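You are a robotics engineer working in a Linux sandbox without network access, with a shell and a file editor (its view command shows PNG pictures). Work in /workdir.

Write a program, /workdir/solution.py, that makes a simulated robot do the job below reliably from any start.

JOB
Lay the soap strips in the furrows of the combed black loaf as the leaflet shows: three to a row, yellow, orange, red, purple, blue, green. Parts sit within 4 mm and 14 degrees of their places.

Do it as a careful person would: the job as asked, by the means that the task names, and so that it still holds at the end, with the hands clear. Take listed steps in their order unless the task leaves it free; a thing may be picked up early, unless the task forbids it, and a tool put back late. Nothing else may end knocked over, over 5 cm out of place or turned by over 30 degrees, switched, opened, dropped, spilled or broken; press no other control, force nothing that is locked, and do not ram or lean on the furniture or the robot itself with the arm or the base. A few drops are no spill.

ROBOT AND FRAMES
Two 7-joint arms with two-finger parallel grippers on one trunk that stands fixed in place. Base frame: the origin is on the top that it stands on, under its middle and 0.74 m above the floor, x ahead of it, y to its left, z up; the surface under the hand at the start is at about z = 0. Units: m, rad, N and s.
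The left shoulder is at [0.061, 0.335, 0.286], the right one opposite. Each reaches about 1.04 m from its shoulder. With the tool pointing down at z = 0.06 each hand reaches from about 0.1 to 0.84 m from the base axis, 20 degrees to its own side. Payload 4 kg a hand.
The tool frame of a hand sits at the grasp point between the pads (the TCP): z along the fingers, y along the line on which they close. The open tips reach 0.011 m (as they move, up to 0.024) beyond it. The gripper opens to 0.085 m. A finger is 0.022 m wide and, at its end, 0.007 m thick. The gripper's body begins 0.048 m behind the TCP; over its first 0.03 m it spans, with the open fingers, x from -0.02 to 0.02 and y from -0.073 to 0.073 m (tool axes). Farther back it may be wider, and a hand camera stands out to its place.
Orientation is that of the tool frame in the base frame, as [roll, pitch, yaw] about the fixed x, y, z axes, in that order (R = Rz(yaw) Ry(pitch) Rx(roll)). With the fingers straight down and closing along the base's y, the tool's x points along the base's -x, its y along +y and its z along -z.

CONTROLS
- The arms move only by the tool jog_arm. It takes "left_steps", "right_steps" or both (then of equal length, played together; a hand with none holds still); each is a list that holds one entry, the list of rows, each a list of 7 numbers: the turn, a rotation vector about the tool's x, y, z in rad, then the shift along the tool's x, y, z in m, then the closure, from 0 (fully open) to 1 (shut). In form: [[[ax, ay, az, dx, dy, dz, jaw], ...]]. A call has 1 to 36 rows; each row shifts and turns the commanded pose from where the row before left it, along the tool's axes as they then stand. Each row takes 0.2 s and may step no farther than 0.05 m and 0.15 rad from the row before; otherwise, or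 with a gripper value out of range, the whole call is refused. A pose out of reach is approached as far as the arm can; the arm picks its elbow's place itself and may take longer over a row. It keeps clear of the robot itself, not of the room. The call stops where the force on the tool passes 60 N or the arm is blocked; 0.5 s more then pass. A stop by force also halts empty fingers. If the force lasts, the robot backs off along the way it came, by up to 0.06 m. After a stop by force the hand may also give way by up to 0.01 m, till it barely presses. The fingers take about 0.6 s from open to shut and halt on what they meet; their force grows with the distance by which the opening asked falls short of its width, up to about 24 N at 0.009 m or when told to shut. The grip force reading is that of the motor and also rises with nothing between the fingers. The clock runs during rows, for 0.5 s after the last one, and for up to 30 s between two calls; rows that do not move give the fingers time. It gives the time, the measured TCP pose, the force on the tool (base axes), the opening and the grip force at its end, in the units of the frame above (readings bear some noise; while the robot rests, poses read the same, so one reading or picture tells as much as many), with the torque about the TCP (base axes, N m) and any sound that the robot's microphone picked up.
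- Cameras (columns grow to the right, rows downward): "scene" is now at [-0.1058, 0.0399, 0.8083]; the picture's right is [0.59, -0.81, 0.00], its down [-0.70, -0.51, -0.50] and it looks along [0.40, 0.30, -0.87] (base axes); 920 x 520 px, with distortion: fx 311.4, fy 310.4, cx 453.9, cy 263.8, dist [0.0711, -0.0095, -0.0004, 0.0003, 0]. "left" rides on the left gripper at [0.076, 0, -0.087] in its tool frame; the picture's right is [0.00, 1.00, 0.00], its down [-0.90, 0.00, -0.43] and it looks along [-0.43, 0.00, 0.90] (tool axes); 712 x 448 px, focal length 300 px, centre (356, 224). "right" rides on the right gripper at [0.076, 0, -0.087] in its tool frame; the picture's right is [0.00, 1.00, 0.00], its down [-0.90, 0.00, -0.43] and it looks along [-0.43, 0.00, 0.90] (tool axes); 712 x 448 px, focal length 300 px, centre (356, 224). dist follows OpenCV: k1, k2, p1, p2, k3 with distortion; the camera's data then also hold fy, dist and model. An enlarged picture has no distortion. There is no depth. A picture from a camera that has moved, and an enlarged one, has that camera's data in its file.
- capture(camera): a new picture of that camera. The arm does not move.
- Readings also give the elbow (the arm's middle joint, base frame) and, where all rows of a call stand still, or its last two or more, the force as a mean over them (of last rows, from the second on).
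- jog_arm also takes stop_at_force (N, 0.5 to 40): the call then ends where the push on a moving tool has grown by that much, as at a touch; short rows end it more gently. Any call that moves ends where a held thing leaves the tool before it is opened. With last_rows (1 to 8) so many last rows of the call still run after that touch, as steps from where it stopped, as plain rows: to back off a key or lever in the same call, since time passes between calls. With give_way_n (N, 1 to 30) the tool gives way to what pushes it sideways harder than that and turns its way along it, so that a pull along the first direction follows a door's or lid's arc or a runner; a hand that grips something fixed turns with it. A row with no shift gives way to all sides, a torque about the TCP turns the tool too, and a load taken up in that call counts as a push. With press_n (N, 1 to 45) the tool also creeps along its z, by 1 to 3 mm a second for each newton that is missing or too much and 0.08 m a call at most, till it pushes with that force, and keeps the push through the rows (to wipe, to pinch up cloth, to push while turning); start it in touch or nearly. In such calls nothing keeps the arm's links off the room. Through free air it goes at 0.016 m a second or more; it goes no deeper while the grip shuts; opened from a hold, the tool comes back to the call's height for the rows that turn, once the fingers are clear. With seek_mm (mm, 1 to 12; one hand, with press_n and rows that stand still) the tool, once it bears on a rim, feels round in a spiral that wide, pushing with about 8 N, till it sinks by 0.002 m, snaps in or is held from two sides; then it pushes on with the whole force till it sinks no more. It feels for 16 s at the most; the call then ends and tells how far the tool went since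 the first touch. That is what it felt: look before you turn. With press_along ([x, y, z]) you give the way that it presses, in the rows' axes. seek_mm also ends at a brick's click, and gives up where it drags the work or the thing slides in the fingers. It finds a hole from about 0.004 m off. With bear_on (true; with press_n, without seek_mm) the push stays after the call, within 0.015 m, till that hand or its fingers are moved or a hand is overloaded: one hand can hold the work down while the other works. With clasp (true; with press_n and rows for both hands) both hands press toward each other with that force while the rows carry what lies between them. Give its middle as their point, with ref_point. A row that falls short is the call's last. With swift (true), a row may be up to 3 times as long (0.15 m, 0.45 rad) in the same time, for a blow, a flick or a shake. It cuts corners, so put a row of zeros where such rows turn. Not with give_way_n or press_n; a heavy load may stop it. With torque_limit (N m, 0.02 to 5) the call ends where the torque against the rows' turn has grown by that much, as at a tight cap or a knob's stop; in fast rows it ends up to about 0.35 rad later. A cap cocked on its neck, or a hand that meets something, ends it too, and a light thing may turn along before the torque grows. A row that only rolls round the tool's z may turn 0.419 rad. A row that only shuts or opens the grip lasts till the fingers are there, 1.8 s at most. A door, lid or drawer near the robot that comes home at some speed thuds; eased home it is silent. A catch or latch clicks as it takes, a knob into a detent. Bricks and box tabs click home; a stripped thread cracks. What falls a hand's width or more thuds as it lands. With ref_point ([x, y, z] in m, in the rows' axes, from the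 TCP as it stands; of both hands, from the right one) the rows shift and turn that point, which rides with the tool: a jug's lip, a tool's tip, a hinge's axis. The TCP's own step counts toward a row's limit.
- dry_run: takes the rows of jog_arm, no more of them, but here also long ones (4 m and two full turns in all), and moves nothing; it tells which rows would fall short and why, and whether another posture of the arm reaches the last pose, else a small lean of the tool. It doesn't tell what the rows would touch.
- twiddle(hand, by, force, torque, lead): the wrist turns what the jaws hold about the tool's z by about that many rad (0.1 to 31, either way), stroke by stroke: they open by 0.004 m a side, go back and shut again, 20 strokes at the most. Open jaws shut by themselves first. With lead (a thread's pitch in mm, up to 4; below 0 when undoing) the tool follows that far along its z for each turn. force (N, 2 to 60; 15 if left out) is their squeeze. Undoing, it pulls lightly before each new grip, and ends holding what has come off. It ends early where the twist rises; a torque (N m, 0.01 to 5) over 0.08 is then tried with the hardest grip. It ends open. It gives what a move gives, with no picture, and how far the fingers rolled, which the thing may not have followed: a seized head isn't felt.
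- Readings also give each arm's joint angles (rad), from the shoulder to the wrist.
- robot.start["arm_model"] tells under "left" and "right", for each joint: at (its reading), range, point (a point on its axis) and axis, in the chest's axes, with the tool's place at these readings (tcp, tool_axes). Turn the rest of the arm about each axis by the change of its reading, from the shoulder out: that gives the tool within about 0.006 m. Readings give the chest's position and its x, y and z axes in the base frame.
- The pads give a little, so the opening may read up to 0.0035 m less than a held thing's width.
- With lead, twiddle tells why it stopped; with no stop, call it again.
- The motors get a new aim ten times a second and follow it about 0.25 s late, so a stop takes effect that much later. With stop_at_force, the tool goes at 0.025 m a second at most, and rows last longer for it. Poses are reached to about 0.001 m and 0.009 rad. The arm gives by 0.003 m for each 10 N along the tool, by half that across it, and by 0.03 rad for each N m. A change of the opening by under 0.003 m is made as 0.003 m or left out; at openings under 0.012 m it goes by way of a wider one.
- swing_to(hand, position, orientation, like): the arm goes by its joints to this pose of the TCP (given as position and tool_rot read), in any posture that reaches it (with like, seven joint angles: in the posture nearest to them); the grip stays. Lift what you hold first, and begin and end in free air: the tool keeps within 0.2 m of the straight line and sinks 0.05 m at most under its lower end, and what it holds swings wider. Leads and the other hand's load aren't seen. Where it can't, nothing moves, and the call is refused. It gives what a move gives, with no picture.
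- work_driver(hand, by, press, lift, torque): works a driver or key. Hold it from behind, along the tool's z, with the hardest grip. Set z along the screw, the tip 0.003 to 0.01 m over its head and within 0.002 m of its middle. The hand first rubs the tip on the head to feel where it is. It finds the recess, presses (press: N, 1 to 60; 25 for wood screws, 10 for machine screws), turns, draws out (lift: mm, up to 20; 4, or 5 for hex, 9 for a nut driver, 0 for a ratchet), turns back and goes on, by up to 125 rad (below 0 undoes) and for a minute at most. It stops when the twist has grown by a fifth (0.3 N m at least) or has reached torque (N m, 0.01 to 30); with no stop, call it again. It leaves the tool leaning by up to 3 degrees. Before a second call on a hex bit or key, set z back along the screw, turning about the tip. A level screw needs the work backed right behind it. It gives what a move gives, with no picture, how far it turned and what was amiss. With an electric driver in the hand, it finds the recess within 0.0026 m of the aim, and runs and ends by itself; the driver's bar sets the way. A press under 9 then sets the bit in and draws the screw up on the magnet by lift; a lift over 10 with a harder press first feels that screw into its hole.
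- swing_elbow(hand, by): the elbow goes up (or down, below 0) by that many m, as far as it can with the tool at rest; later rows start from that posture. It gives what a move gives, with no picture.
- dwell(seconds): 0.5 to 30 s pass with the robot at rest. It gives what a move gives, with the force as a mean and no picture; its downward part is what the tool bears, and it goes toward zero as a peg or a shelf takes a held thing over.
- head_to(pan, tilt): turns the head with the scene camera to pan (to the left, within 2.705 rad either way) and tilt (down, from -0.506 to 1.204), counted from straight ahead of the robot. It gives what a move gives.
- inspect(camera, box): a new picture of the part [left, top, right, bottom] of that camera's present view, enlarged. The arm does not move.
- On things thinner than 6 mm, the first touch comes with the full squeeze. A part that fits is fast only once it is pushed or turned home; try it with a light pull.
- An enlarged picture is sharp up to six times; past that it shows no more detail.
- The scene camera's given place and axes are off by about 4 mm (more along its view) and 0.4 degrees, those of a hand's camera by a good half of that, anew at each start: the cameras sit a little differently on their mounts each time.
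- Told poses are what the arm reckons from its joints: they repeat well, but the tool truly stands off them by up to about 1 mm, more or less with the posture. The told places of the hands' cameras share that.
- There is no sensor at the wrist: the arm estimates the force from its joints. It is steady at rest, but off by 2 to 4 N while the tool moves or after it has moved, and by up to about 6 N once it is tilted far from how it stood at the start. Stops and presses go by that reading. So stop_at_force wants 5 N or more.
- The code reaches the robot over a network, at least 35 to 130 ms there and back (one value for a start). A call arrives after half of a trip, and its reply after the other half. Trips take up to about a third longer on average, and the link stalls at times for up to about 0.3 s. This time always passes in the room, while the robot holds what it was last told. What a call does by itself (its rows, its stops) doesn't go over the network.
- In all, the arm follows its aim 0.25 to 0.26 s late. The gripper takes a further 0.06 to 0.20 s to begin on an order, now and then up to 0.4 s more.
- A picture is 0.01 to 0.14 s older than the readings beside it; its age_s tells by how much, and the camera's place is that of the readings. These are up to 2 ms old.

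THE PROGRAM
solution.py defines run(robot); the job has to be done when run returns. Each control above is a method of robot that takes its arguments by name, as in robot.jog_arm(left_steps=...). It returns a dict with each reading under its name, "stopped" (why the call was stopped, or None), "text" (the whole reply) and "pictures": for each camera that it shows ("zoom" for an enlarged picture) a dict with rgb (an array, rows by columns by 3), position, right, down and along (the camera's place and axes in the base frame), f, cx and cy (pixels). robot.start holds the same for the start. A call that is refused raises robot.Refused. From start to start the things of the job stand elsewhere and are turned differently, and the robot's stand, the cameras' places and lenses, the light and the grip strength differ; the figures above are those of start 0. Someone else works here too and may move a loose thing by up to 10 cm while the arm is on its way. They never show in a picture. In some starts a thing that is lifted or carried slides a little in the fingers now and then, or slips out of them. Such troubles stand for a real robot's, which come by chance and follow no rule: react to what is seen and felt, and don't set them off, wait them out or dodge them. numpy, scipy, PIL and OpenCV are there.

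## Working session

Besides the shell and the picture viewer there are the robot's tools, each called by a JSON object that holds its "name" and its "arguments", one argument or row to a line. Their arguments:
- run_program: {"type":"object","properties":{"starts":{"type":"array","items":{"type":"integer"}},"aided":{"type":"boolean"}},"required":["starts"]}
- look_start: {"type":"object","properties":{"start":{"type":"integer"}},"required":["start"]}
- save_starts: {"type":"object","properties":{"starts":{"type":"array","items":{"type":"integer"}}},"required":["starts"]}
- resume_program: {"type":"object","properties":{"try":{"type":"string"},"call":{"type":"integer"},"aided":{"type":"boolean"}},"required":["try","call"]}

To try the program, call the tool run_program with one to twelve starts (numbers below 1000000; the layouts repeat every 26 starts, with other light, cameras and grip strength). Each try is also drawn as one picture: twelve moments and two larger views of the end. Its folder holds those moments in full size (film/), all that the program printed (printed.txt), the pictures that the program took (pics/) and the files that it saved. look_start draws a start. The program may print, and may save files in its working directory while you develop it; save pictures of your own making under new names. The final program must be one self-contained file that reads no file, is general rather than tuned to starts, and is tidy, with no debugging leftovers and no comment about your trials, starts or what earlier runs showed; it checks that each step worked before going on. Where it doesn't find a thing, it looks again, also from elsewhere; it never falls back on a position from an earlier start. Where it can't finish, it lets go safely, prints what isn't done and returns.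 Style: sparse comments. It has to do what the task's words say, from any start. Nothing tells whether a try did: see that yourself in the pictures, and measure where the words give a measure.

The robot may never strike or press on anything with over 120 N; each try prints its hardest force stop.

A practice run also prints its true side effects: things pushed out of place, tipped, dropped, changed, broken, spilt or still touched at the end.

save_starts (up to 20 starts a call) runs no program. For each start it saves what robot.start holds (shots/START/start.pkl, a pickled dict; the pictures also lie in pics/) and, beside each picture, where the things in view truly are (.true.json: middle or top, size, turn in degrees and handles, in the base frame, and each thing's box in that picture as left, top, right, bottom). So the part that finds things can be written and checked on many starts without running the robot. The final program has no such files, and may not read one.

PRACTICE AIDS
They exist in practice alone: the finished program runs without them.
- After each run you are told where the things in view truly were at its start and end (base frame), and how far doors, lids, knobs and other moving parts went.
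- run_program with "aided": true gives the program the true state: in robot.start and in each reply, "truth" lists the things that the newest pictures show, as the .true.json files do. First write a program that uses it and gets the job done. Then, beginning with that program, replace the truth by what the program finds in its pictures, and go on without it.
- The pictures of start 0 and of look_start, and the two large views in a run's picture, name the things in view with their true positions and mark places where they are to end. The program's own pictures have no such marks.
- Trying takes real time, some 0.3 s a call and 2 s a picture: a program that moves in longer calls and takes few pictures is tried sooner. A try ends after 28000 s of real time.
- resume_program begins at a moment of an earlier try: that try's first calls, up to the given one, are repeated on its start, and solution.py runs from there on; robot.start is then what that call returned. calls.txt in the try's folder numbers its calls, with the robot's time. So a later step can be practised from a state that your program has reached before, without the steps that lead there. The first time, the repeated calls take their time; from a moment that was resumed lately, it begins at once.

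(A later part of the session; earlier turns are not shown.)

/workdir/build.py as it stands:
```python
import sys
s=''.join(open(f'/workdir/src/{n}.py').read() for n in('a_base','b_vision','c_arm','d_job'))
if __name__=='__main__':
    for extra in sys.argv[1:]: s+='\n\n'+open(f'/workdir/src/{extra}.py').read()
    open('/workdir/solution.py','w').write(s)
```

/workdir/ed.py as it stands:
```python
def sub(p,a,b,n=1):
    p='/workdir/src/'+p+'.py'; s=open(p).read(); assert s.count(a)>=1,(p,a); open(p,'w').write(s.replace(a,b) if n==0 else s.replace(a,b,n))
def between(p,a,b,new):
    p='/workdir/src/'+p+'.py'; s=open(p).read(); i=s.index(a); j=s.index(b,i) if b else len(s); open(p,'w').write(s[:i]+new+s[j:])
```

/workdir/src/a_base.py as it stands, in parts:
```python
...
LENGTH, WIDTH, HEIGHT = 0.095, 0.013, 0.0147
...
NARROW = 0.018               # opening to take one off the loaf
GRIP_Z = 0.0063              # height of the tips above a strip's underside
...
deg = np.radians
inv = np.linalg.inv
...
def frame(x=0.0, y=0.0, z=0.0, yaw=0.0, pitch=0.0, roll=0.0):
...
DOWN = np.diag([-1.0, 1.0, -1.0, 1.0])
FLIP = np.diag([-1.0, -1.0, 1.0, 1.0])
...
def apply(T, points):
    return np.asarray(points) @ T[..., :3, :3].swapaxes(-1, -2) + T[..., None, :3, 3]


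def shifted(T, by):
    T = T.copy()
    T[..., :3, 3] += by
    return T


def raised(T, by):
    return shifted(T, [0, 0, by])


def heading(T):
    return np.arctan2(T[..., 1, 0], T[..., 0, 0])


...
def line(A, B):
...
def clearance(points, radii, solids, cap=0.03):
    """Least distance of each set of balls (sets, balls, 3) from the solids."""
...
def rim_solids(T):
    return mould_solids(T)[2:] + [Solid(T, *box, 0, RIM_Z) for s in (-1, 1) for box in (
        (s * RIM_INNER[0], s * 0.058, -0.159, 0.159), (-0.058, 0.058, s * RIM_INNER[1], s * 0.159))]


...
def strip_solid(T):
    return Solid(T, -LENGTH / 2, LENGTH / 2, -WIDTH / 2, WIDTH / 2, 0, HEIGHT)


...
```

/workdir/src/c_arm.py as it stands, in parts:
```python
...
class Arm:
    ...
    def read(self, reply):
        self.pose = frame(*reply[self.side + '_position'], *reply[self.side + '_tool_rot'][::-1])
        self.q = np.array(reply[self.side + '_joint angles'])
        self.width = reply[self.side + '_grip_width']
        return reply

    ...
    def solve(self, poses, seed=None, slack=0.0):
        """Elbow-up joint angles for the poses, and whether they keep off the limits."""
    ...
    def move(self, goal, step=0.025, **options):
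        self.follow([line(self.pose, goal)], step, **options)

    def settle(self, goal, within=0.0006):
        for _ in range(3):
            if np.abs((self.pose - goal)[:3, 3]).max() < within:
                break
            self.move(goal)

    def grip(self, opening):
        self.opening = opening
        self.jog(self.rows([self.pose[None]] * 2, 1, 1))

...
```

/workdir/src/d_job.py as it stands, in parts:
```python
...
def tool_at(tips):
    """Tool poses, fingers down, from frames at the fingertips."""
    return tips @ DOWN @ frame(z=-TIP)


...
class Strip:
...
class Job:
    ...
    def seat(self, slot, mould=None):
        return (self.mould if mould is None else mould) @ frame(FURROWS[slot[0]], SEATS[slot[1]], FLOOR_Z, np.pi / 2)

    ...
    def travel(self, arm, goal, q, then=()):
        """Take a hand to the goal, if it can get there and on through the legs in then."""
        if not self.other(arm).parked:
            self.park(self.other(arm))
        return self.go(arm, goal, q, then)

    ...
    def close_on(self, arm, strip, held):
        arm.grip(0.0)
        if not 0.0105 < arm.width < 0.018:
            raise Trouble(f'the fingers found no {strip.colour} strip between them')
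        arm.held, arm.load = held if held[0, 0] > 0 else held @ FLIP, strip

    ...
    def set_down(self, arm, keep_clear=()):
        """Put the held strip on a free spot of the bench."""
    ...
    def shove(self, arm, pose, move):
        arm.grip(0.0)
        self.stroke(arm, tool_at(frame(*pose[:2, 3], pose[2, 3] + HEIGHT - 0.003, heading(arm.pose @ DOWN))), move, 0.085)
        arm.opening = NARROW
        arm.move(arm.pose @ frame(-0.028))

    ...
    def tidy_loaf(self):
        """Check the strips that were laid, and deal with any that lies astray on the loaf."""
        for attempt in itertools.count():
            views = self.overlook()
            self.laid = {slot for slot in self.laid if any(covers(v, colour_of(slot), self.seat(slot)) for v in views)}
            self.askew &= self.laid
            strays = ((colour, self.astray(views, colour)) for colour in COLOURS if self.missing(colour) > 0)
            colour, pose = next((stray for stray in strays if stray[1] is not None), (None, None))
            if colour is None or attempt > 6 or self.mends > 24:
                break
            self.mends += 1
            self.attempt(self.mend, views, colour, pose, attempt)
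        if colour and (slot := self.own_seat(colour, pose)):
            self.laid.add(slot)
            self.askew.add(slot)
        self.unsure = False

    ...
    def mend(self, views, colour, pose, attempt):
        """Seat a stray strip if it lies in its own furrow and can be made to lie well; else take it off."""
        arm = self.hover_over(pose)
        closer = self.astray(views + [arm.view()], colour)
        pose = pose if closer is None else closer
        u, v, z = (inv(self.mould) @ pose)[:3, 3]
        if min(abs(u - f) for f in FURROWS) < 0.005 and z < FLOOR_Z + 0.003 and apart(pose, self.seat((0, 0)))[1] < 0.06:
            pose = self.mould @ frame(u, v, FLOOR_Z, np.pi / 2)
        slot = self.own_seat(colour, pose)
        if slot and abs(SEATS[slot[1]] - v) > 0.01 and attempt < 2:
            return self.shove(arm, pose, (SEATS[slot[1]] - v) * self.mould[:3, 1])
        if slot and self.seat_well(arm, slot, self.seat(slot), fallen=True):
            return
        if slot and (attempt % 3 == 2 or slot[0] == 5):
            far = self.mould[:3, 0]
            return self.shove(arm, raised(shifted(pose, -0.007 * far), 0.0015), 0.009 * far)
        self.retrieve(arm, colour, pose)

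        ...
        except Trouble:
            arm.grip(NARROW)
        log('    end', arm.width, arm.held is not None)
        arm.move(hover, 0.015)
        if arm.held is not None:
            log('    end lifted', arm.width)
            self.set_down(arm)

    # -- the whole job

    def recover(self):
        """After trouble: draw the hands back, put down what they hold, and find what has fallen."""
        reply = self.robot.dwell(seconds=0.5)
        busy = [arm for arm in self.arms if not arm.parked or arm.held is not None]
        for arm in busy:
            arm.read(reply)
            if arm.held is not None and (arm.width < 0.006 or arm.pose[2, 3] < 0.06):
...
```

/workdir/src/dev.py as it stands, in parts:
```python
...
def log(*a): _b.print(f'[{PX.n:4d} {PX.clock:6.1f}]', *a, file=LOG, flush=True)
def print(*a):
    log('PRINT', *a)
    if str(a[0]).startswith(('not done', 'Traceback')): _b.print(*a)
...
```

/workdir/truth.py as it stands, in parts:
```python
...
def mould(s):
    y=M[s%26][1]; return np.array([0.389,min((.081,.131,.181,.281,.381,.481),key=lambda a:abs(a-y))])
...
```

```bash
cd /workdir; cat > r29.py <<'E'
import re,sys,glob
for d in sorted(glob.glob(f'runs/{sys.argv[1]}_start*')):
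    L=open(d+'/log.txt').read().split('\n')
    print('==',d[-7:],[l[14:] for l in L if 'ROWS' in l])
    idx=[i for i,l in enumerate(L) if '] mend' in l]
    def st(i,step):
        j=i
        while 0<=j<len(L) and 'STATE' not in L[j]: j+=step
        return re.sub(r"[' ]",'',L[j][31:].split('] [')[0]) if 0<=j<len(L) else ''
    for i in idx:
        j=next((k for k in range(i+1,len(L)) if 'STATE' in L[k]),len(L)); seg=L[i:j]
        what=[]
        for l in seg:
            if 'PRY' in l: what.append('R'+l[20:].strip())
            if 'touch' in l and 'STOP' not in l: what.append('t'+str([round(float(x),1) for x in re.findall(r'-?\d+\.?\d*(?:e-?\d+)?',l[24:])][1:]))
            if '  end ' in l: what.append(l[22:].strip())
            if '] shove' in l: what.append('shove')
            if 'judge' in l and 'True' in l[:40]: what.append('OK')
            if 'PRINT' in l: what.append(l[20:60])
        print(L[i][1:5],st(i,-1)[:60],' '.join(what),'->',st(i,1)[:40])
    print('  FAULT ok:',sum('FAULT' in l for l in L),'stops',[l[1:5] for l in L if 'STOP' in l and 'as was asked' not in l])
E
python r29.py 029
```

```text
== start17 ['ROWS 2']
 132 [(pur,-23,-95,0,90,58) R32 0 0 0.0 t[0.2, 0.2] 0.018 False -> [(pur,-22,-95,0,90,80)
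 148 [(pur,-22,-95,0,90,80) R14 0 0 0.0 t[0.1, -0.5] 0.0148 True lifted 0.0148 -> [
 193 [(pur,-7,-99,0,90,86) R32 1 0 0.0 t[0.6, -1.1] 0.018 False -> [(pur,-5,-98,0,90,104)
 214 [(pur,-5,-98,0,90,104) R20 0 1 0.0 t[-0.1, -3.7] 0.018 False -> [(pur,-5,-97,0,90,80)
 233 [(pur,-5,-97,0,90,80) shove -> [(pur,-5,-97,0,90,80)
 250 [(pur,-5,-97,0,90,80) R32 1 0 0.0 t[0.5, -1.3] 0.018 False -> [(pur,-6,-97,0,91,104)
 269 [(pur,-6,-97,0,91,104) R26 0 1 0.0 t[0.1, -2.4] 0.0144 True lifted 0.0144 -> [
 317 [(pur,-6,-100,0,91,82) R26 1 0 0.0 t[0.5, -2.0] 0.018 False -> [(pur,-5,-99,0,91,100)
 337 [(pur,-5,-99,0,91,100) R14 0 1 0.0 t[-1.1, -4.7] 0.018 False right arm fell short -> [(pur,-4,-99,0,91,130)
 361 [(pur,-4,-99,0,91,130) shove -> [(pur,-5,-98,0,91,180)
 378 [(pur,-5,-98,0,91,180) R14 0 1 0.0 t[-1.0, -4.9] 0.018 False -> [(pur,-6,-98,0,91,176)
 400 [(pur,-6,-98,0,91,176) R20 0 1 0.0 t[0.4, -2.8] 0.0121 True right arm stopped in row 3 (right hand): -> [(pur,-6,-98,0,91,80)
 421 [(pur,-6,-98,0,91,80) shove -> [(pur,-6,-97,0,91,80)
 438 [(pur,-6,-97,0,91,80) R32 0 1 0.0 t[0.5, -3.2] 0.0184 False -> [(red,11,-98,1,91,14),(pur,-5,-96,0,91,1
 562 [(red,6,-98,1,91,14),(pur,-8,96,0,91,66),(pur,-10,-95,0,91,1 R32 1 0 0.0 a purple strip on the loaf cannot be gri -> [(red,6,-98,1,91,14),(pur,-8,96,0,91,66)
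 576 [(red,6,-98,1,91,14),(pur,-8,96,0,91,66),(pur,-10,-95,0,91,1 R20 1 0 0.0 t[1.1, -3.9] 0.018 False -> [(red,6,-98,1,91,12),(pur,-8,96,0,91,80)
 594 [(red,6,-98,1,91,12),(pur,-8,96,0,91,80),(pur,-10,-95,0,91,1 shove -> [(red,6,-98,1,91,12),(pur,-8,96,0,91,86)
 611 [(red,6,-98,1,91,12),(pur,-8,96,0,91,86),(pur,-10,-95,0,91,1 R26 1 0 0.0 t[0.4, -2.9] 0.018 False -> [(red,6,-98,1,91,11),(pur,-7,96,0,91,80)
 631 [(red,6,-98,1,91,11),(pur,-7,96,0,91,80),(pur,-10,-95,0,91,1 R20 1 0 0.0 t[-0.0, -4.2] 0.018 False -> [(pur,-9,96,0,91,104),(pur,-10,-95,0,91,
 650 [(pur,-9,96,0,91,104),(pur,-10,-95,0,91,180) shove -> [(pur,-9,95,0,91,106),(pur,-10,-95,0,91,
 667 [(pur,-9,95,0,91,106),(pur,-10,-95,0,91,180) R26 1 0 0.0 t[1.2, -2.6] 0.018 False -> [(pur,-9,95,0,90,101),(pur,-10,-96,0,90,
 740 [(pur,-9,95,0,90,101),(pur,-9,-96,0,90,180),(blu,-26,-98,0,9 R20 1 0 0.0 t[-0.6, -5.0] 0.018 False -> [(pur,-9,95,0,90,101),(pur,-9,-96,0,90,1
 759 [(pur,-9,95,0,90,101),(pur,-9,-96,0,90,180),(blu,-23,-98,0,9 R32 0 1 0.0 t[-0.1, -10.1] 0.018 False -> [(pur,-9,95,0,90,101),(pur,-9,-96,0,90,1
 777 [(pur,-9,95,0,90,101),(pur,-9,-96,0,90,180),(blu,-23,-98,0,9 shove -> [(pur,-9,95,0,90,101),(pur,-8,-96,0,90,1
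 794 [(pur,-9,95,0,90,101),(pur,-8,-96,0,90,176),(blu,-25,-98,0,9 R32 0 1 0.0 t[-0.3, -10.0] 0.018 False -> [(pur,-9,95,0,90,101),(pur,-8,-96,0,90,1
 812 [(pur,-9,95,0,90,101),(pur,-8,-96,0,90,176),(blu,-25,-98,0,9 R14 1 0 0.0 t[-0.1, -5.7] 0.018 False -> [(pur,-9,95,0,90,101),(pur,-8,-96,0,90,1
 832 [(pur,-9,95,0,90,101),(pur,-8,-96,0,90,179),(blu,-25,-99,0,9 shove not done: CAP -> 
  FAULT ok: 7 stops [' 140', ' 412', ' 677']
== start18 ['ROWS 2']
 184 [(pur,-7,0,0,91,54) R20 1 0 0.0 t[1.0, -3.4] 0.0181 False -> [(pur,-6,-1,1,91,43)
 203 [(pur,-6,-1,1,91,43) R20 0 1 0.0 t[-0.0, -3.6] 0.0127 True lifted 0.0127 -> [
 254 [(pur,-8,2,0,91,102) R14 1 0 0.0 t[1.3, -4.6] 0.0181 False -> [(pur,-6,2,0,91,132)
 272 [(pur,-6,2,0,91,132) R32 1 0 0.0 a purple strip on the loaf cannot be gri -> [(pur,-6,2,0,91,132)
 285 [(pur,-6,2,0,91,132) shove -> [(pur,-7,2,0,90,180)
 302 [(pur,-7,2,0,90,180) R32 1 0 0.0 a purple strip on the loaf cannot be gri -> [(pur,-7,2,0,90,180)
 315 [(pur,-7,2,0,90,180) R20 1 0 0.0 t[-0.2, -0.2] 0.0111 True lifted 0.0111 left arm stopped in row 8 (left hand): t -> [
 519 [(pur,-8,-99,0,91,99) R26 0 1 0.0 t[0.0, -1.6] 0.0181 False -> [(pur,-7,-99,0,91,106)
 538 [(pur,-7,-99,0,91,106) R14 1 0 0.0 t[0.1, -4.4] 0.0181 False -> [(pur,-7,-99,0,91,110)
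 560 [(pur,-7,-99,0,91,110) shove -> [(pur,-7,-100,0,91,109)
 577 [(pur,-7,-100,0,91,109) R20 0 1 0.0 t[0.4, -2.2] 0.0181 False -> [(pur,-6,-100,0,91,109)
 598 [(pur,-6,-100,0,91,109) R32 0 1 0.0 t[-0.1, -2.8] 0.0181 False -> [(pur,-8,-100,0,91,100)
 617 [(pur,-8,-100,0,91,100) shove -> [(pur,-8,-100,0,91,99)
 634 [(pur,-8,-100,0,91,99) R26 0 1 0.0 t[-0.2, -1.3] 0.0181 False -> [(pur,-8,-100,0,91,101)
 716 [(pur,-8,-100,0,91,101),(pur,-6,97,0,91,54) R26 1 0 0.0 a purple strip on the loaf cannot be gri -> [(pur,-8,-100,0,91,101),(pur,-6,97,0,91,
 729 [(pur,-8,-100,0,91,101),(pur,-6,97,0,91,54) R14 1 0 0.0 t[0.9, -4.9] 0.0181 False -> [(pur,-8,-100,0,91,101),(pur,-6,97,0,91,
 749 [(pur,-8,-100,0,91,101),(pur,-6,97,0,91,54) shove -> [(pur,-8,-100,0,91,101),(pur,-7,97,0,91,
 766 [(pur,-8,-100,0,91,101),(pur,-7,97,0,91,80) R32 1 0 0.0 a purple strip on the loaf cannot be gri -> [(pur,-8,-100,0,91,101),(pur,-7,97,0,91,
 779 [(pur,-8,-100,0,91,101),(pur,-7,97,0,91,80) R32 0 1 0.0 a purple strip on the loaf cannot be gri -> [(pur,-8,-100,0,91,101),(pur,-7,97,0,91,
 792 [(pur,-8,-100,0,91,101),(pur,-7,97,0,91,80) shove -> [(pur,-8,-100,0,91,101),(pur,-7,97,0,91,
 809 [(pur,-8,-100,0,91,101),(pur,-7,97,0,91,80) R32 1 0 0.0 a purple strip on the loaf cannot be gri -> [(pur,-8,-100,0,91,101),(pur,-7,97,0,91,
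  FAULT ok: 6 stops [' 328']
== start19 ['ROWS 3']
 117 [(blu,-21,-1,1,90,43) R14 1 0 0.0 t[0.1, -4.9] 0.0181 False -> [(blu,-21,-1,1,90,43)
 137 [(blu,-21,-1,1,90,43) R14 0 1 0.0 t[-0.8, -4.7] 0.0181 False -> [(blu,-21,-1,1,90,47)
 155 [(blu,-21,-1,1,90,47) shove -> [(blu,-22,-1,1,90,47)
 174 [(blu,-22,-1,1,90,47) R32 1 0 0.0 t[0.3, -9.2] 0.0175 False -> [(blu,-22,-1,1,90,47)
 193 [(blu,-22,-1,1,90,47) R32 0 1 0.0 t[-0.2, -9.2] 0.0181 False -> [(blu,-22,-1,1,90,48)
 211 [(blu,-22,-1,1,90,48) shove -> [(blu,-22,0,1,90,52)
 230 [(blu,-22,0,1,90,52) R20 1 0 0.0 t[-0.1, -4.1] 0.0181 False right arm fell short -> [(blu,-21,0,0,90,64)
 415 [(blu,-38,97,0,90,180),(blu,-21,0,0,90,64) R26 1 0 0.0 t[1.5, -0.8] 0.0132 True lifted 0.0127 -> [(blu,-21,0,0,90,64)
 484 [(blu,-23,96,0,90,180),(blu,-21,0,0,90,54) shove -> [(blu,-23,96,0,90,180),(blu,-21,0,0,90,5
 501 [(blu,-23,96,0,90,180),(blu,-21,0,0,90,54) shove -> [(blu,-23,96,0,90,180),(blu,-21,0,0,90,5
 518 [(blu,-23,96,0,90,180),(blu,-21,0,0,90,53) shove -> [(blu,-23,96,0,90,180),(blu,-21,0,0,90,5
 535 [(blu,-23,96,0,90,180),(blu,-21,0,0,90,53) shove -> [(blu,-23,96,0,90,180),(blu,-21,0,0,90,5
 552 [(blu,-23,96,0,90,180),(blu,-21,0,0,90,53) shove -> [(blu,-23,96,0,90,180),(blu,-21,0,0,90,5
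 569 [(blu,-23,96,0,90,180),(blu,-21,0,0,90,53) shove -> [(blu,-23,96,0,90,180),(blu,-21,0,0,90,5
 586 [(blu,-23,96,0,90,180),(blu,-21,0,0,90,53) shove -> [(blu,-23,96,0,90,180),(blu,-21,0,0,90,5
  FAULT ok: 7 stops ['  81', ' 333']
== start21 ['ROWS 1']
  95 [(red,-8,-2,0,90,87) R20 0 0 0.0 t[-0.1, -0.3] 0.0148 True lifted 0.0148 -> [
 214 [(red,7,-1,0,90,80),(red,9,-98,1,90,47) R32 1 0 0.0 a red strip on the loaf cannot be grippe -> [(red,7,-1,0,90,80),(red,9,-98,1,90,47)
 228 [(red,7,-1,0,90,80),(red,9,-98,1,90,47) R32 1 0 0.0 a red strip on the loaf cannot be grippe -> [(red,7,-1,0,90,80),(red,9,-98,1,90,47)
 242 [(red,7,-1,0,90,80),(red,9,-98,1,90,47) shove -> [(red,7,-1,0,90,80),(red,9,-98,1,90,47)
 259 [(red,7,-1,0,90,80),(red,9,-98,1,90,47) R26 1 0 0.0 a red strip on the loaf cannot be grippe -> [(red,7,-1,0,90,80),(red,9,-98,1,90,47)
 272 [(red,7,-1,0,90,80),(red,9,-98,1,90,47) R14 1 0 0.0 t[0.3, -1.8] 0.018 False -> [(red,7,-1,0,90,80),(red,8,-98,0,90,54)
 291 [(red,7,-1,0,90,80),(red,8,-98,0,90,54) shove -> [(red,7,-1,0,90,80),(red,8,-98,0,90,54)
 308 [(red,7,-1,0,90,80),(red,8,-98,0,90,54) R26 1 0 0.0 a red strip on the loaf cannot be grippe -> [(red,7,-1,0,90,80),(red,8,-98,0,90,54)
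 441 [(red,7,-1,0,90,80),(red,8,-98,0,90,54),(red,8,98,0,90,54) R32 1 0 0.0 t[0.4, -0.2] 0.018 False -> [(red,7,-1,0,90,80),(red,9,-98,0,90,54)
 461 [(red,7,-1,0,90,80),(red,9,-98,0,90,54) OK -> [(red,7,-1,0,90,80),(red,9,-98,0,90,54)
 535 [(red,7,-1,0,90,80),(red,9,-98,0,90,54),(pur,-7,-97,1,90,41) R14 1 0 0.0 t[1.4, -3.8] 0.018 False -> [(red,7,-1,0,90,80),(pur,-7,-97,0,90,75)
 553 [(red,7,-1,0,90,80),(pur,-7,-97,0,90,75) R20 1 0 0.0 t[1.0, -3.8] 0.018 False -> [(red,8,-1,0,90,80),(pur,-6,-97,0,90,101
 571 [(red,8,-1,0,90,80),(pur,-6,-97,0,90,101) shove -> [(red,6,-1,0,90,80),(pur,-9,-97,0,90,102
 588 [(red,6,-1,0,90,80),(pur,-9,-97,0,90,102) R26 0 1 0.0 a purple strip on the loaf cannot be gri -> [(red,6,-1,0,90,80),(pur,-9,-97,0,90,102
 601 [(red,6,-1,0,90,80),(pur,-9,-97,0,90,102) R14 0 1 0.0 t[-0.3, -5.3] 0.018 False -> [(red,6,-1,0,90,80),(pur,-7,-97,0,90,131
 619 [(red,6,-1,0,90,80),(pur,-7,-97,0,90,131) shove -> [(red,6,-1,0,90,80),(pur,-8,-97,0,90,180
 636 [(red,6,-1,0,90,80),(pur,-8,-97,0,90,180) R26 0 1 0.0 a purple strip on the loaf cannot be gri -> [(red,6,-1,0,90,80),(pur,-8,-97,0,90,180
 703 [(red,6,-1,0,90,80),(pur,-12,97,1,90,40),(pur,-8,-97,0,90,18 R14 0 1 0.0 t[-0.6, -2.1] 0.018 False -> [(red,6,-1,0,90,80),(pur,-8,-97,0,90,180
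 724 [(red,6,-1,0,90,80),(pur,-8,-97,0,90,180) OK -> [(red,6,-1,0,90,80),(pur,-8,-97,0,90,180
  FAULT ok: 7 stops [' 563']
== start22 ['ROWS 3']
  72 [(blu,-21,1,1,90,47) R26 0 1 0.0 a blue strip on the loaf cannot be gripp -> [(blu,-21,1,1,90,47)
  85 [(blu,-21,1,1,90,47) R14 0 1 0.0 t[-1.2, -5.1] 0.018 False -> [(blu,-21,1,0,90,54)
 103 [(blu,-21,1,0,90,54) shove -> [(blu,-21,0,1,90,45)
 122 [(blu,-21,0,1,90,45) R26 0 1 0.0 a blue strip on the loaf cannot be gripp -> [(blu,-21,0,1,90,45)
 135 [(blu,-21,0,1,90,45) R20 0 1 0.0 t[0.1, -3.8] 0.018 False -> [(blu,-21,0,1,90,42)
 157 [(blu,-21,0,1,90,42) shove -> [(blu,-21,0,1,90,42)
 174 [(blu,-21,0,1,90,42) R20 1 0 0.0 t[0.3, -0.0] 0.018 False -> [(blu,-22,0,0,90,54)
 365 [(blu,-21,0,0,90,53),(gre,-37,0,1,90,35) shove -> [(blu,-21,0,0,90,53),(gre,-37,0,1,90,35)
 382 [(blu,-21,0,0,90,53),(gre,-37,0,1,90,35) shove -> [(blu,-21,0,0,90,53),(gre,-37,0,1,90,35)
 399 [(blu,-21,0,0,90,53),(gre,-37,0,1,90,35) shove -> [(blu,-21,0,0,90,53),(gre,-37,0,1,90,35)
 416 [(blu,-21,0,0,90,53),(gre,-37,0,1,90,35) shove -> [(blu,-21,0,0,90,53),(gre,-37,0,1,90,35)
 433 [(blu,-21,0,0,90,53),(gre,-37,0,1,90,35) shove -> [(blu,-21,0,0,90,53),(gre,-37,0,1,90,35)
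 450 [(blu,-21,0,0,90,53),(gre,-37,0,1,90,35) shove -> [(blu,-21,0,0,90,53),(gre,-37,0,1,90,35)
 467 [(blu,-21,0,0,90,53),(gre,-37,0,1,90,35) shove -> [(blu,-21,0,0,90,53),(gre,-37,0,1,90,35)
 556 [(gre,-36,0,0,90,59) shove -> [(gre,-37,0,0,90,90)
 573 [(gre,-37,0,0,90,90) shove -> [(gre,-37,0,0,90,90)
 590 [(gre,-37,0,0,90,90) shove -> [(gre,-37,0,0,90,90)
 607 [(gre,-37,0,0,90,90) shove -> [(gre,-37,0,0,90,90)
 624 [(gre,-37,0,0,90,90) shove -> [(gre,-37,0,0,90,90)
 641 [(gre,-37,0,0,90,90) shove -> [(gre,-37,0,0,90,90)
 658 [(gre,-37,0,0,90,90) shove -> [(gre,-37,0,0,90,90)
  FAULT ok: 6 stops []
== start23 ['ROWS 0']
 195 [(ora,23,-95,0,90,63) R26 1 0 0.0 a orange strip on the loaf cannot be gri -> [(ora,23,-95,0,90,63)
 209 [(ora,23,-95,0,90,63) R32 1 0 0.0 a orange strip on the loaf cannot be gri -> [(ora,23,-95,0,90,63)
 223 [(ora,23,-95,0,90,63) shove -> [(ora,23,-95,0,90,63)
 240 [(ora,23,-95,0,90,63) R20 1 0 0.0 t[0.2, -3.6] 0.0179 False -> [(ora,23,-95,1,90,32)
 258 [(ora,23,-95,1,90,32) R20 1 0 0.0 t[1.7, -3.7] 0.0179 False -> [
 278 [ shove OK -> [
 435 [(red,-8,-95,0,90,180) R26 0 0 0.0 t[-0.1, -0.2] 0.0129 True lifted 0.0129 -> [
 571 [(red,8,-100,0,90,180),(red,9,99,1,90,48) R26 0 1 0.0 t[-0.3, -2.2] 0.0144 True left arm stopped in row 1 (left hand): t -> [(red,6,-99,0,90,180),(red,8,100,0,90,62
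 591 [(red,6,-99,0,90,180),(red,8,100,0,90,62) R26 1 0 0.0 t[-0.2, -0.6] 0.0179 False -> [(red,6,-99,0,90,180),(red,8,101,1,90,42
 610 [(red,6,-99,0,90,180),(red,8,101,1,90,42) shove -> [(red,6,-99,0,90,180),(red,8,101,1,90,42
 627 [(red,6,-99,0,90,180),(red,8,101,1,90,42) R14 1 0 0.0 t[2.2, -4.6] 0.0179 False left arm fell short -> [(red,6,-99,0,90,180),(red,8,101,1,90,42
 650 [(red,6,-99,0,90,180),(red,8,101,1,90,42) R14 0 1 0.0 t[-0.5, -5.2] 0.0179 False -> [(red,6,-99,0,90,180),(red,8,101,0,90,54
 670 [(red,6,-99,0,90,180),(red,8,101,0,90,54) shove -> [(red,6,-99,0,90,180),(red,8,101,0,90,85
 687 [(red,6,-99,0,90,180),(red,8,101,0,90,85) R32 0 1 0.0 a red strip on the loaf cannot be grippe -> [(red,6,-99,0,90,180),(red,8,101,0,90,85
  FAULT ok: 7 stops [' 250', ' 582']
== start24 ['ROWS 2']
 129 [(pur,-6,-99,1,90,46) R26 0 1 0.0 t[0.2, -2.1] 0.0148 True lifted 0.0148 -> [
 177 [(pur,-8,-98,0,90,88) R14 0 1 0.0 t[0.2, -5.0] 0.0179 False -> [(pur,-7,-98,0,90,113)
 198 [(pur,-7,-98,0,90,113) R14 0 1 0.0 t[-0.9, -4.9] 0.0179 False -> [(pur,-7,-98,0,90,102)
 216 [(pur,-7,-98,0,90,102) shove -> [(pur,-7,-98,0,90,101)
 233 [(pur,-7,-98,0,90,101) R32 0 1 0.0 a purple strip on the loaf cannot be gri -> [(pur,-7,-98,0,90,101)
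 247 [(pur,-7,-98,0,90,101) R20 0 1 0.0 t[-0.5, -3.5] 0.0179 False -> [(pur,-7,-98,0,90,81)
 265 [(pur,-7,-98,0,90,81) shove -> [(pur,-7,-98,0,90,81)
 282 [(pur,-7,-98,0,90,81) R20 0 1 0.0 t[-0.1, -0.1] 0.0179 False -> [(pur,-8,-98,0,90,62)
 413 [(pur,-8,-98,0,90,62),(blu,-36,0,0,90,62) R20 1 0 0.0 t[1.2, -5.2] 0.0177 False -> [(pur,-8,-98,0,90,62),(blu,-36,0,0,90,62
 432 [(pur,-8,-98,0,90,62),(blu,-36,0,0,90,62) R14 1 0 0.0 t[1.1, -0.1] 0.0151 True lifted 0.0151 -> [(pur,-8,-98,0,90,62)
 481 [(pur,-8,-98,0,90,62),(blu,-22,0,0,90,95) R20 0 1 0.0 t[1.1, -4.1] 0.0179 False -> [(pur,-7,-98,0,90,62),(blu,-22,0,0,90,66
 501 [(pur,-7,-98,0,90,62),(blu,-22,0,0,90,66) R20 0 1 0.0 t[-0.1, -4.0] 0.0179 False -> [(pur,-7,-98,0,90,62),(blu,-21,0,0,90,85
 520 [(pur,-7,-98,0,90,62),(blu,-21,0,0,90,85) shove -> [(pur,-9,-98,0,90,62),(blu,-23,0,0,90,81
 537 [(pur,-9,-98,0,90,62),(blu,-23,0,0,90,81) R20 1 0 0.0 t[0.0, -3.8] 0.0179 False -> [(pur,-9,-98,0,90,62),(blu,-21,0,0,90,55
 557 [(pur,-9,-98,0,90,62),(blu,-21,0,0,90,55) R26 1 0 0.0 a blue strip on the loaf cannot be gripp -> [(pur,-9,-98,0,90,62),(blu,-21,0,0,90,55
 571 [(pur,-9,-98,0,90,62),(blu,-21,0,0,90,55) shove -> [(pur,-9,-98,0,90,62),(blu,-22,0,0,90,80
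 588 [(pur,-9,-98,0,90,62),(blu,-22,0,0,90,80) R14 1 0 0.0 t[0.3, -1.2] 0.0179 False -> [(pur,-9,-98,0,90,62),(blu,-23,0,0,90,68
 636 [(pur,-7,-98,0,90,55),(blu,-23,0,0,90,68),(blu,-23,-96,0,90, R20 0 1 0.0 t[-0.3, -3.9] 0.0179 False -> [(pur,-7,-98,0,90,61),(blu,-23,0,0,90,69
 656 [(pur,-7,-98,0,90,61),(blu,-23,0,0,90,69),(blu,-22,-96,0,90, R32 0 1 0.0 a blue strip on the loaf cannot be gripp -> [(pur,-7,-98,0,90,61),(blu,-23,0,0,90,69
 670 [(pur,-7,-98,0,90,61),(blu,-23,0,0,90,69),(blu,-22,-96,0,90, shove -> [(pur,-7,-98,0,90,63),(blu,-23,0,0,90,69
 687 [(pur,-7,-98,0,90,63),(blu,-23,0,0,90,69),(blu,-22,-96,0,90, R20 0 1 0.0 t[0.1, -4.0] 0.0179 False -> [(pur,-8,-99,0,90,80),(blu,-22,0,0,90,69
 708 [(pur,-8,-99,0,90,80),(blu,-22,0,0,90,69),(blu,-23,-97,0,90, R20 0 1 0.0 t[0.7, -4.2] 0.0179 False -> [(pur,-7,-98,0,90,83),(blu,-22,-1,0,90,7
 726 [(pur,-7,-98,0,90,83),(blu,-22,-1,0,90,70),(blu,-22,-97,0,90 shove -> [(pur,-7,-98,0,90,83),(blu,-22,-1,0,90,7
 743 [(pur,-7,-98,0,90,83),(blu,-22,-1,0,90,70),(blu,-22,-97,0,90 R26 0 1 0.0 a blue strip on the loaf cannot be gripp -> [(pur,-7,-98,0,90,83),(blu,-22,-1,0,90,7
  FAULT ok: 8 stops []
== start25 ['ROWS 2']
  85 [(pur,-23,0,0,90,80) R14 0 0 0.0 t[-0.0, -0.0] 0.0152 True lifted 0.0152 -> [
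 131 [(pur,-8,0,0,90,82) R20 1 0 0.0 t[0.7, -3.7] 0.018 False -> [(pur,-8,0,0,90,54)
 150 [(pur,-8,0,0,90,54) R32 1 0 0.0 a purple strip on the loaf cannot be gri -> [(pur,-8,0,0,90,54)
 163 [(pur,-8,0,0,90,54) shove -> [(pur,-9,0,0,90,54)
 180 [(pur,-9,0,0,90,54) R20 1 0 0.0 t[-0.0, -2.5] 0.0124 True left arm stopped in row 3 (left hand): t -> [(pur,-8,0,0,90,74)
 201 [(pur,-8,0,0,90,74) R20 1 0 0.0 t[0.1, -3.7] 0.018 False -> [(pur,-6,0,0,90,55)
 222 [(pur,-6,0,0,90,55) shove -> [(pur,-6,0,0,90,54)
 239 [(pur,-6,0,0,90,54) R32 1 0 0.0 a purple strip on the loaf cannot be gri -> [(pur,-6,0,0,90,54)
 327 [(pur,-6,1,0,90,54),(pur,-7,-98,0,90,54) R20 1 0 0.0 t[0.5, -3.7] 0.018 False -> [(pur,-6,1,0,90,54),(pur,-7,-97,0,90,53)
 346 [(pur,-6,1,0,90,54),(pur,-7,-97,0,90,53) R14 0 1 0.0 t[-0.8, -4.8] 0.018 False -> [(pur,-6,1,0,90,54),(pur,-7,-97,0,90,53)
 367 [(pur,-6,1,0,90,54),(pur,-7,-97,0,90,53) shove -> [(pur,-6,1,0,90,54),(pur,-7,-97,0,90,83)
 384 [(pur,-6,1,0,90,54),(pur,-7,-97,0,90,83) R20 0 1 0.0 t[-0.5, -3.8] 0.018 False -> [(pur,-6,1,0,90,54),(pur,-7,-97,0,90,77)
 405 [(pur,-6,1,0,90,54),(pur,-7,-97,0,90,77) R26 0 1 0.0 t[-0.2, -2.1] 0.018 False -> [(pur,-9,1,0,90,65),(pur,-8,-97,0,90,105
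 425 [(pur,-9,1,0,90,65),(pur,-8,-97,0,90,105) shove -> [(pur,-9,1,0,90,65),(pur,-8,-97,0,90,104
 442 [(pur,-9,1,0,90,65),(pur,-8,-97,0,90,104) R26 0 1 0.0 t[0.4, -1.6] 0.018 False -> [(pur,-8,1,0,90,65),(pur,-8,-97,0,90,100
 555 [(pur,-8,1,0,90,65),(pur,-6,97,0,90,69),(pur,-8,-97,0,90,100 R20 1 0 0.0 t[0.5, -3.5] 0.018 False -> [(pur,-8,1,0,90,65),(pur,-7,97,0,90,80),
 574 [(pur,-8,1,0,90,65),(pur,-7,97,0,90,80),(pur,-8,-97,0,90,101 R26 1 0 0.0 a purple strip on the loaf cannot be gri -> [(pur,-8,1,0,90,65),(pur,-7,97,0,90,80),
 587 [(pur,-8,1,0,90,65),(pur,-7,97,0,90,80),(pur,-8,-97,0,90,101 shove -> [(pur,-8,1,0,90,65),(pur,-7,97,0,90,80),
 604 [(pur,-8,1,0,90,65),(pur,-7,97,0,90,80),(pur,-8,-97,0,90,101 R20 1 0 0.0 t[-0.1, -3.4] 0.018 False -> [(pur,-8,1,0,90,65),(pur,-7,97,0,90,97),
 622 [(pur,-8,1,0,90,65),(pur,-7,97,0,90,97),(pur,-8,-97,0,90,101 R32 1 0 0.0 a purple strip on the loaf cannot be gri -> [(pur,-8,1,0,90,65),(pur,-7,97,0,90,97),
 635 [(pur,-8,1,0,90,65),(pur,-7,97,0,90,97),(pur,-8,-97,0,90,101 shove -> [(pur,-8,1,0,90,65),(pur,-7,97,0,90,101)
 652 [(pur,-8,1,0,90,65),(pur,-7,97,0,90,101),(pur,-8,-97,0,90,10 R20 1 0 0.0 t[-0.1, -2.9] 0.018 False -> [(pur,-8,1,0,90,65),(pur,-7,97,0,90,109)
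 696 [(pur,-8,1,0,90,72),(pur,-7,97,0,90,109),(pur,-8,-97,0,90,10 R32 0 1 0.0 t[-0.7, -5.7] 0.018 False -> [(pur,-8,1,0,90,80),(pur,-7,97,0,90,109)
 715 [(pur,-8,1,0,90,80),(pur,-7,97,0,90,109),(pur,-8,-97,0,90,10 R26 0 1 0.0 t[-0.2, -6.7] 0.018 False -> [(pur,-8,1,0,90,81),(pur,-7,97,0,90,109)
 733 [(pur,-8,1,0,90,81),(pur,-7,97,0,90,109),(pur,-8,-97,0,90,10 shove -> [(pur,-7,1,0,90,80),(pur,-7,97,0,90,108)
 752 [(pur,-7,1,0,90,80),(pur,-7,97,0,90,108),(pur,-8,-97,0,90,10 R26 0 1 0.0 t[-0.5, -6.4] 0.018 False -> [(pur,-7,1,0,90,80),(pur,-7,97,0,90,108)
 770 [(pur,-7,1,0,90,80),(pur,-7,97,0,90,108),(pur,-8,-97,0,90,10 R20 0 1 0.0 t[-0.4, -3.9] 0.018 False -> [(pur,-7,1,0,90,103),(pur,-7,97,0,90,108
 791 [(pur,-7,1,0,90,103),(pur,-7,97,0,90,108),(pur,-8,-97,0,90,1 shove -> [(pur,-7,1,0,90,103),(pur,-7,97,0,90,108
 808 [(pur,-7,1,0,90,103),(pur,-7,97,0,90,108),(pur,-8,-97,0,90,1 R26 1 0 0.0 t[0.7, -6.4] 0.018 False -> [(pur,-8,1,0,90,132),(pur,-7,97,0,90,108
  FAULT ok: 6 stops [' 192']
```

```bash
cd /workdir
python - <<'E'
from ed import *
between('d_job',"        if slot and (attempt % 3 == 2 or slot[0] == 5):","    # -- the whole job",'''        if not self.retrieve(arm, colour, pose):
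            across = self.mould[:3, 0] * (-1) ** attempt   # a stroke over its top rights a strip that only leans
            self.shove(arm, raised(shifted(pose, -0.007 * across), 0.0015), 0.009 * across)

    def retrieve(self, arm, colour, pose):
        """Take a strip off the loaf to the bench; whether the fingers had room for that."""
        pose = pose if pose[:3, 0] @ (arm.pose @ DOWN)[:3, 0] > 0 else pose @ FLIP
        offsets = np.array((0, -0.015, 0.015, -0.03, 0.03))
        fingers = [apply(pose, [[(x - 0.01, y, 0.009), (x + 0.01, y, 0.009)] for x in offsets]) for y in (0.013, -0.013)]
        crowded = np.any([clearance(f, 0, [strip_solid(self.seat(slot)) for slot in self.laid]) < 0.003 for f in fingers], 0)
        left, right = (1 * (clearance(f, 0, rim_solids(self.mould)) < 0.003) for f in fingers)
        i = np.argmin(3 * crowded + left + right + abs(offsets))
        middle = frame(*apply(pose, [(offsets[i], 0, HEIGHT / 2)])[0], heading(pose), roll=deg(14) * (left[i] - right[i]))
        goal = tool_at(middle @ frame(z=GRIP_Z - HEIGHT / 2))
        hover, near = goal @ frame(z=-0.085), goal @ frame(z=-0.014)
        (q,), (ok,) = arm.solve(hover[None], arm.q)
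        if crowded[i] or not (ok and self.travel(arm, hover, q, [line(hover, goal)])):
            return False
        arm.move(near, stop_at_force=10)
        arm.settle(near)
        with suppress(Trouble):
            arm.move(goal, 0.002, stop_at_force=7)
        try:
            self.close_on(arm, Strip(colour, True), inv(arm.pose) @ middle @ frame(-offsets[i], 0, -HEIGHT / 2))
        except Trouble:
            arm.grip(NARROW)
        arm.move(hover, 0.015)
        if arm.held is not None:
            self.set_down(arm)
        return True

''')
sub('d_job',"attempt > 6 or self.mends > 24","attempt > 4 or self.mends > 24")
E
python build.py dev && python -c "import solution" ; rm -f log.txt
```

```text
(no output)
```

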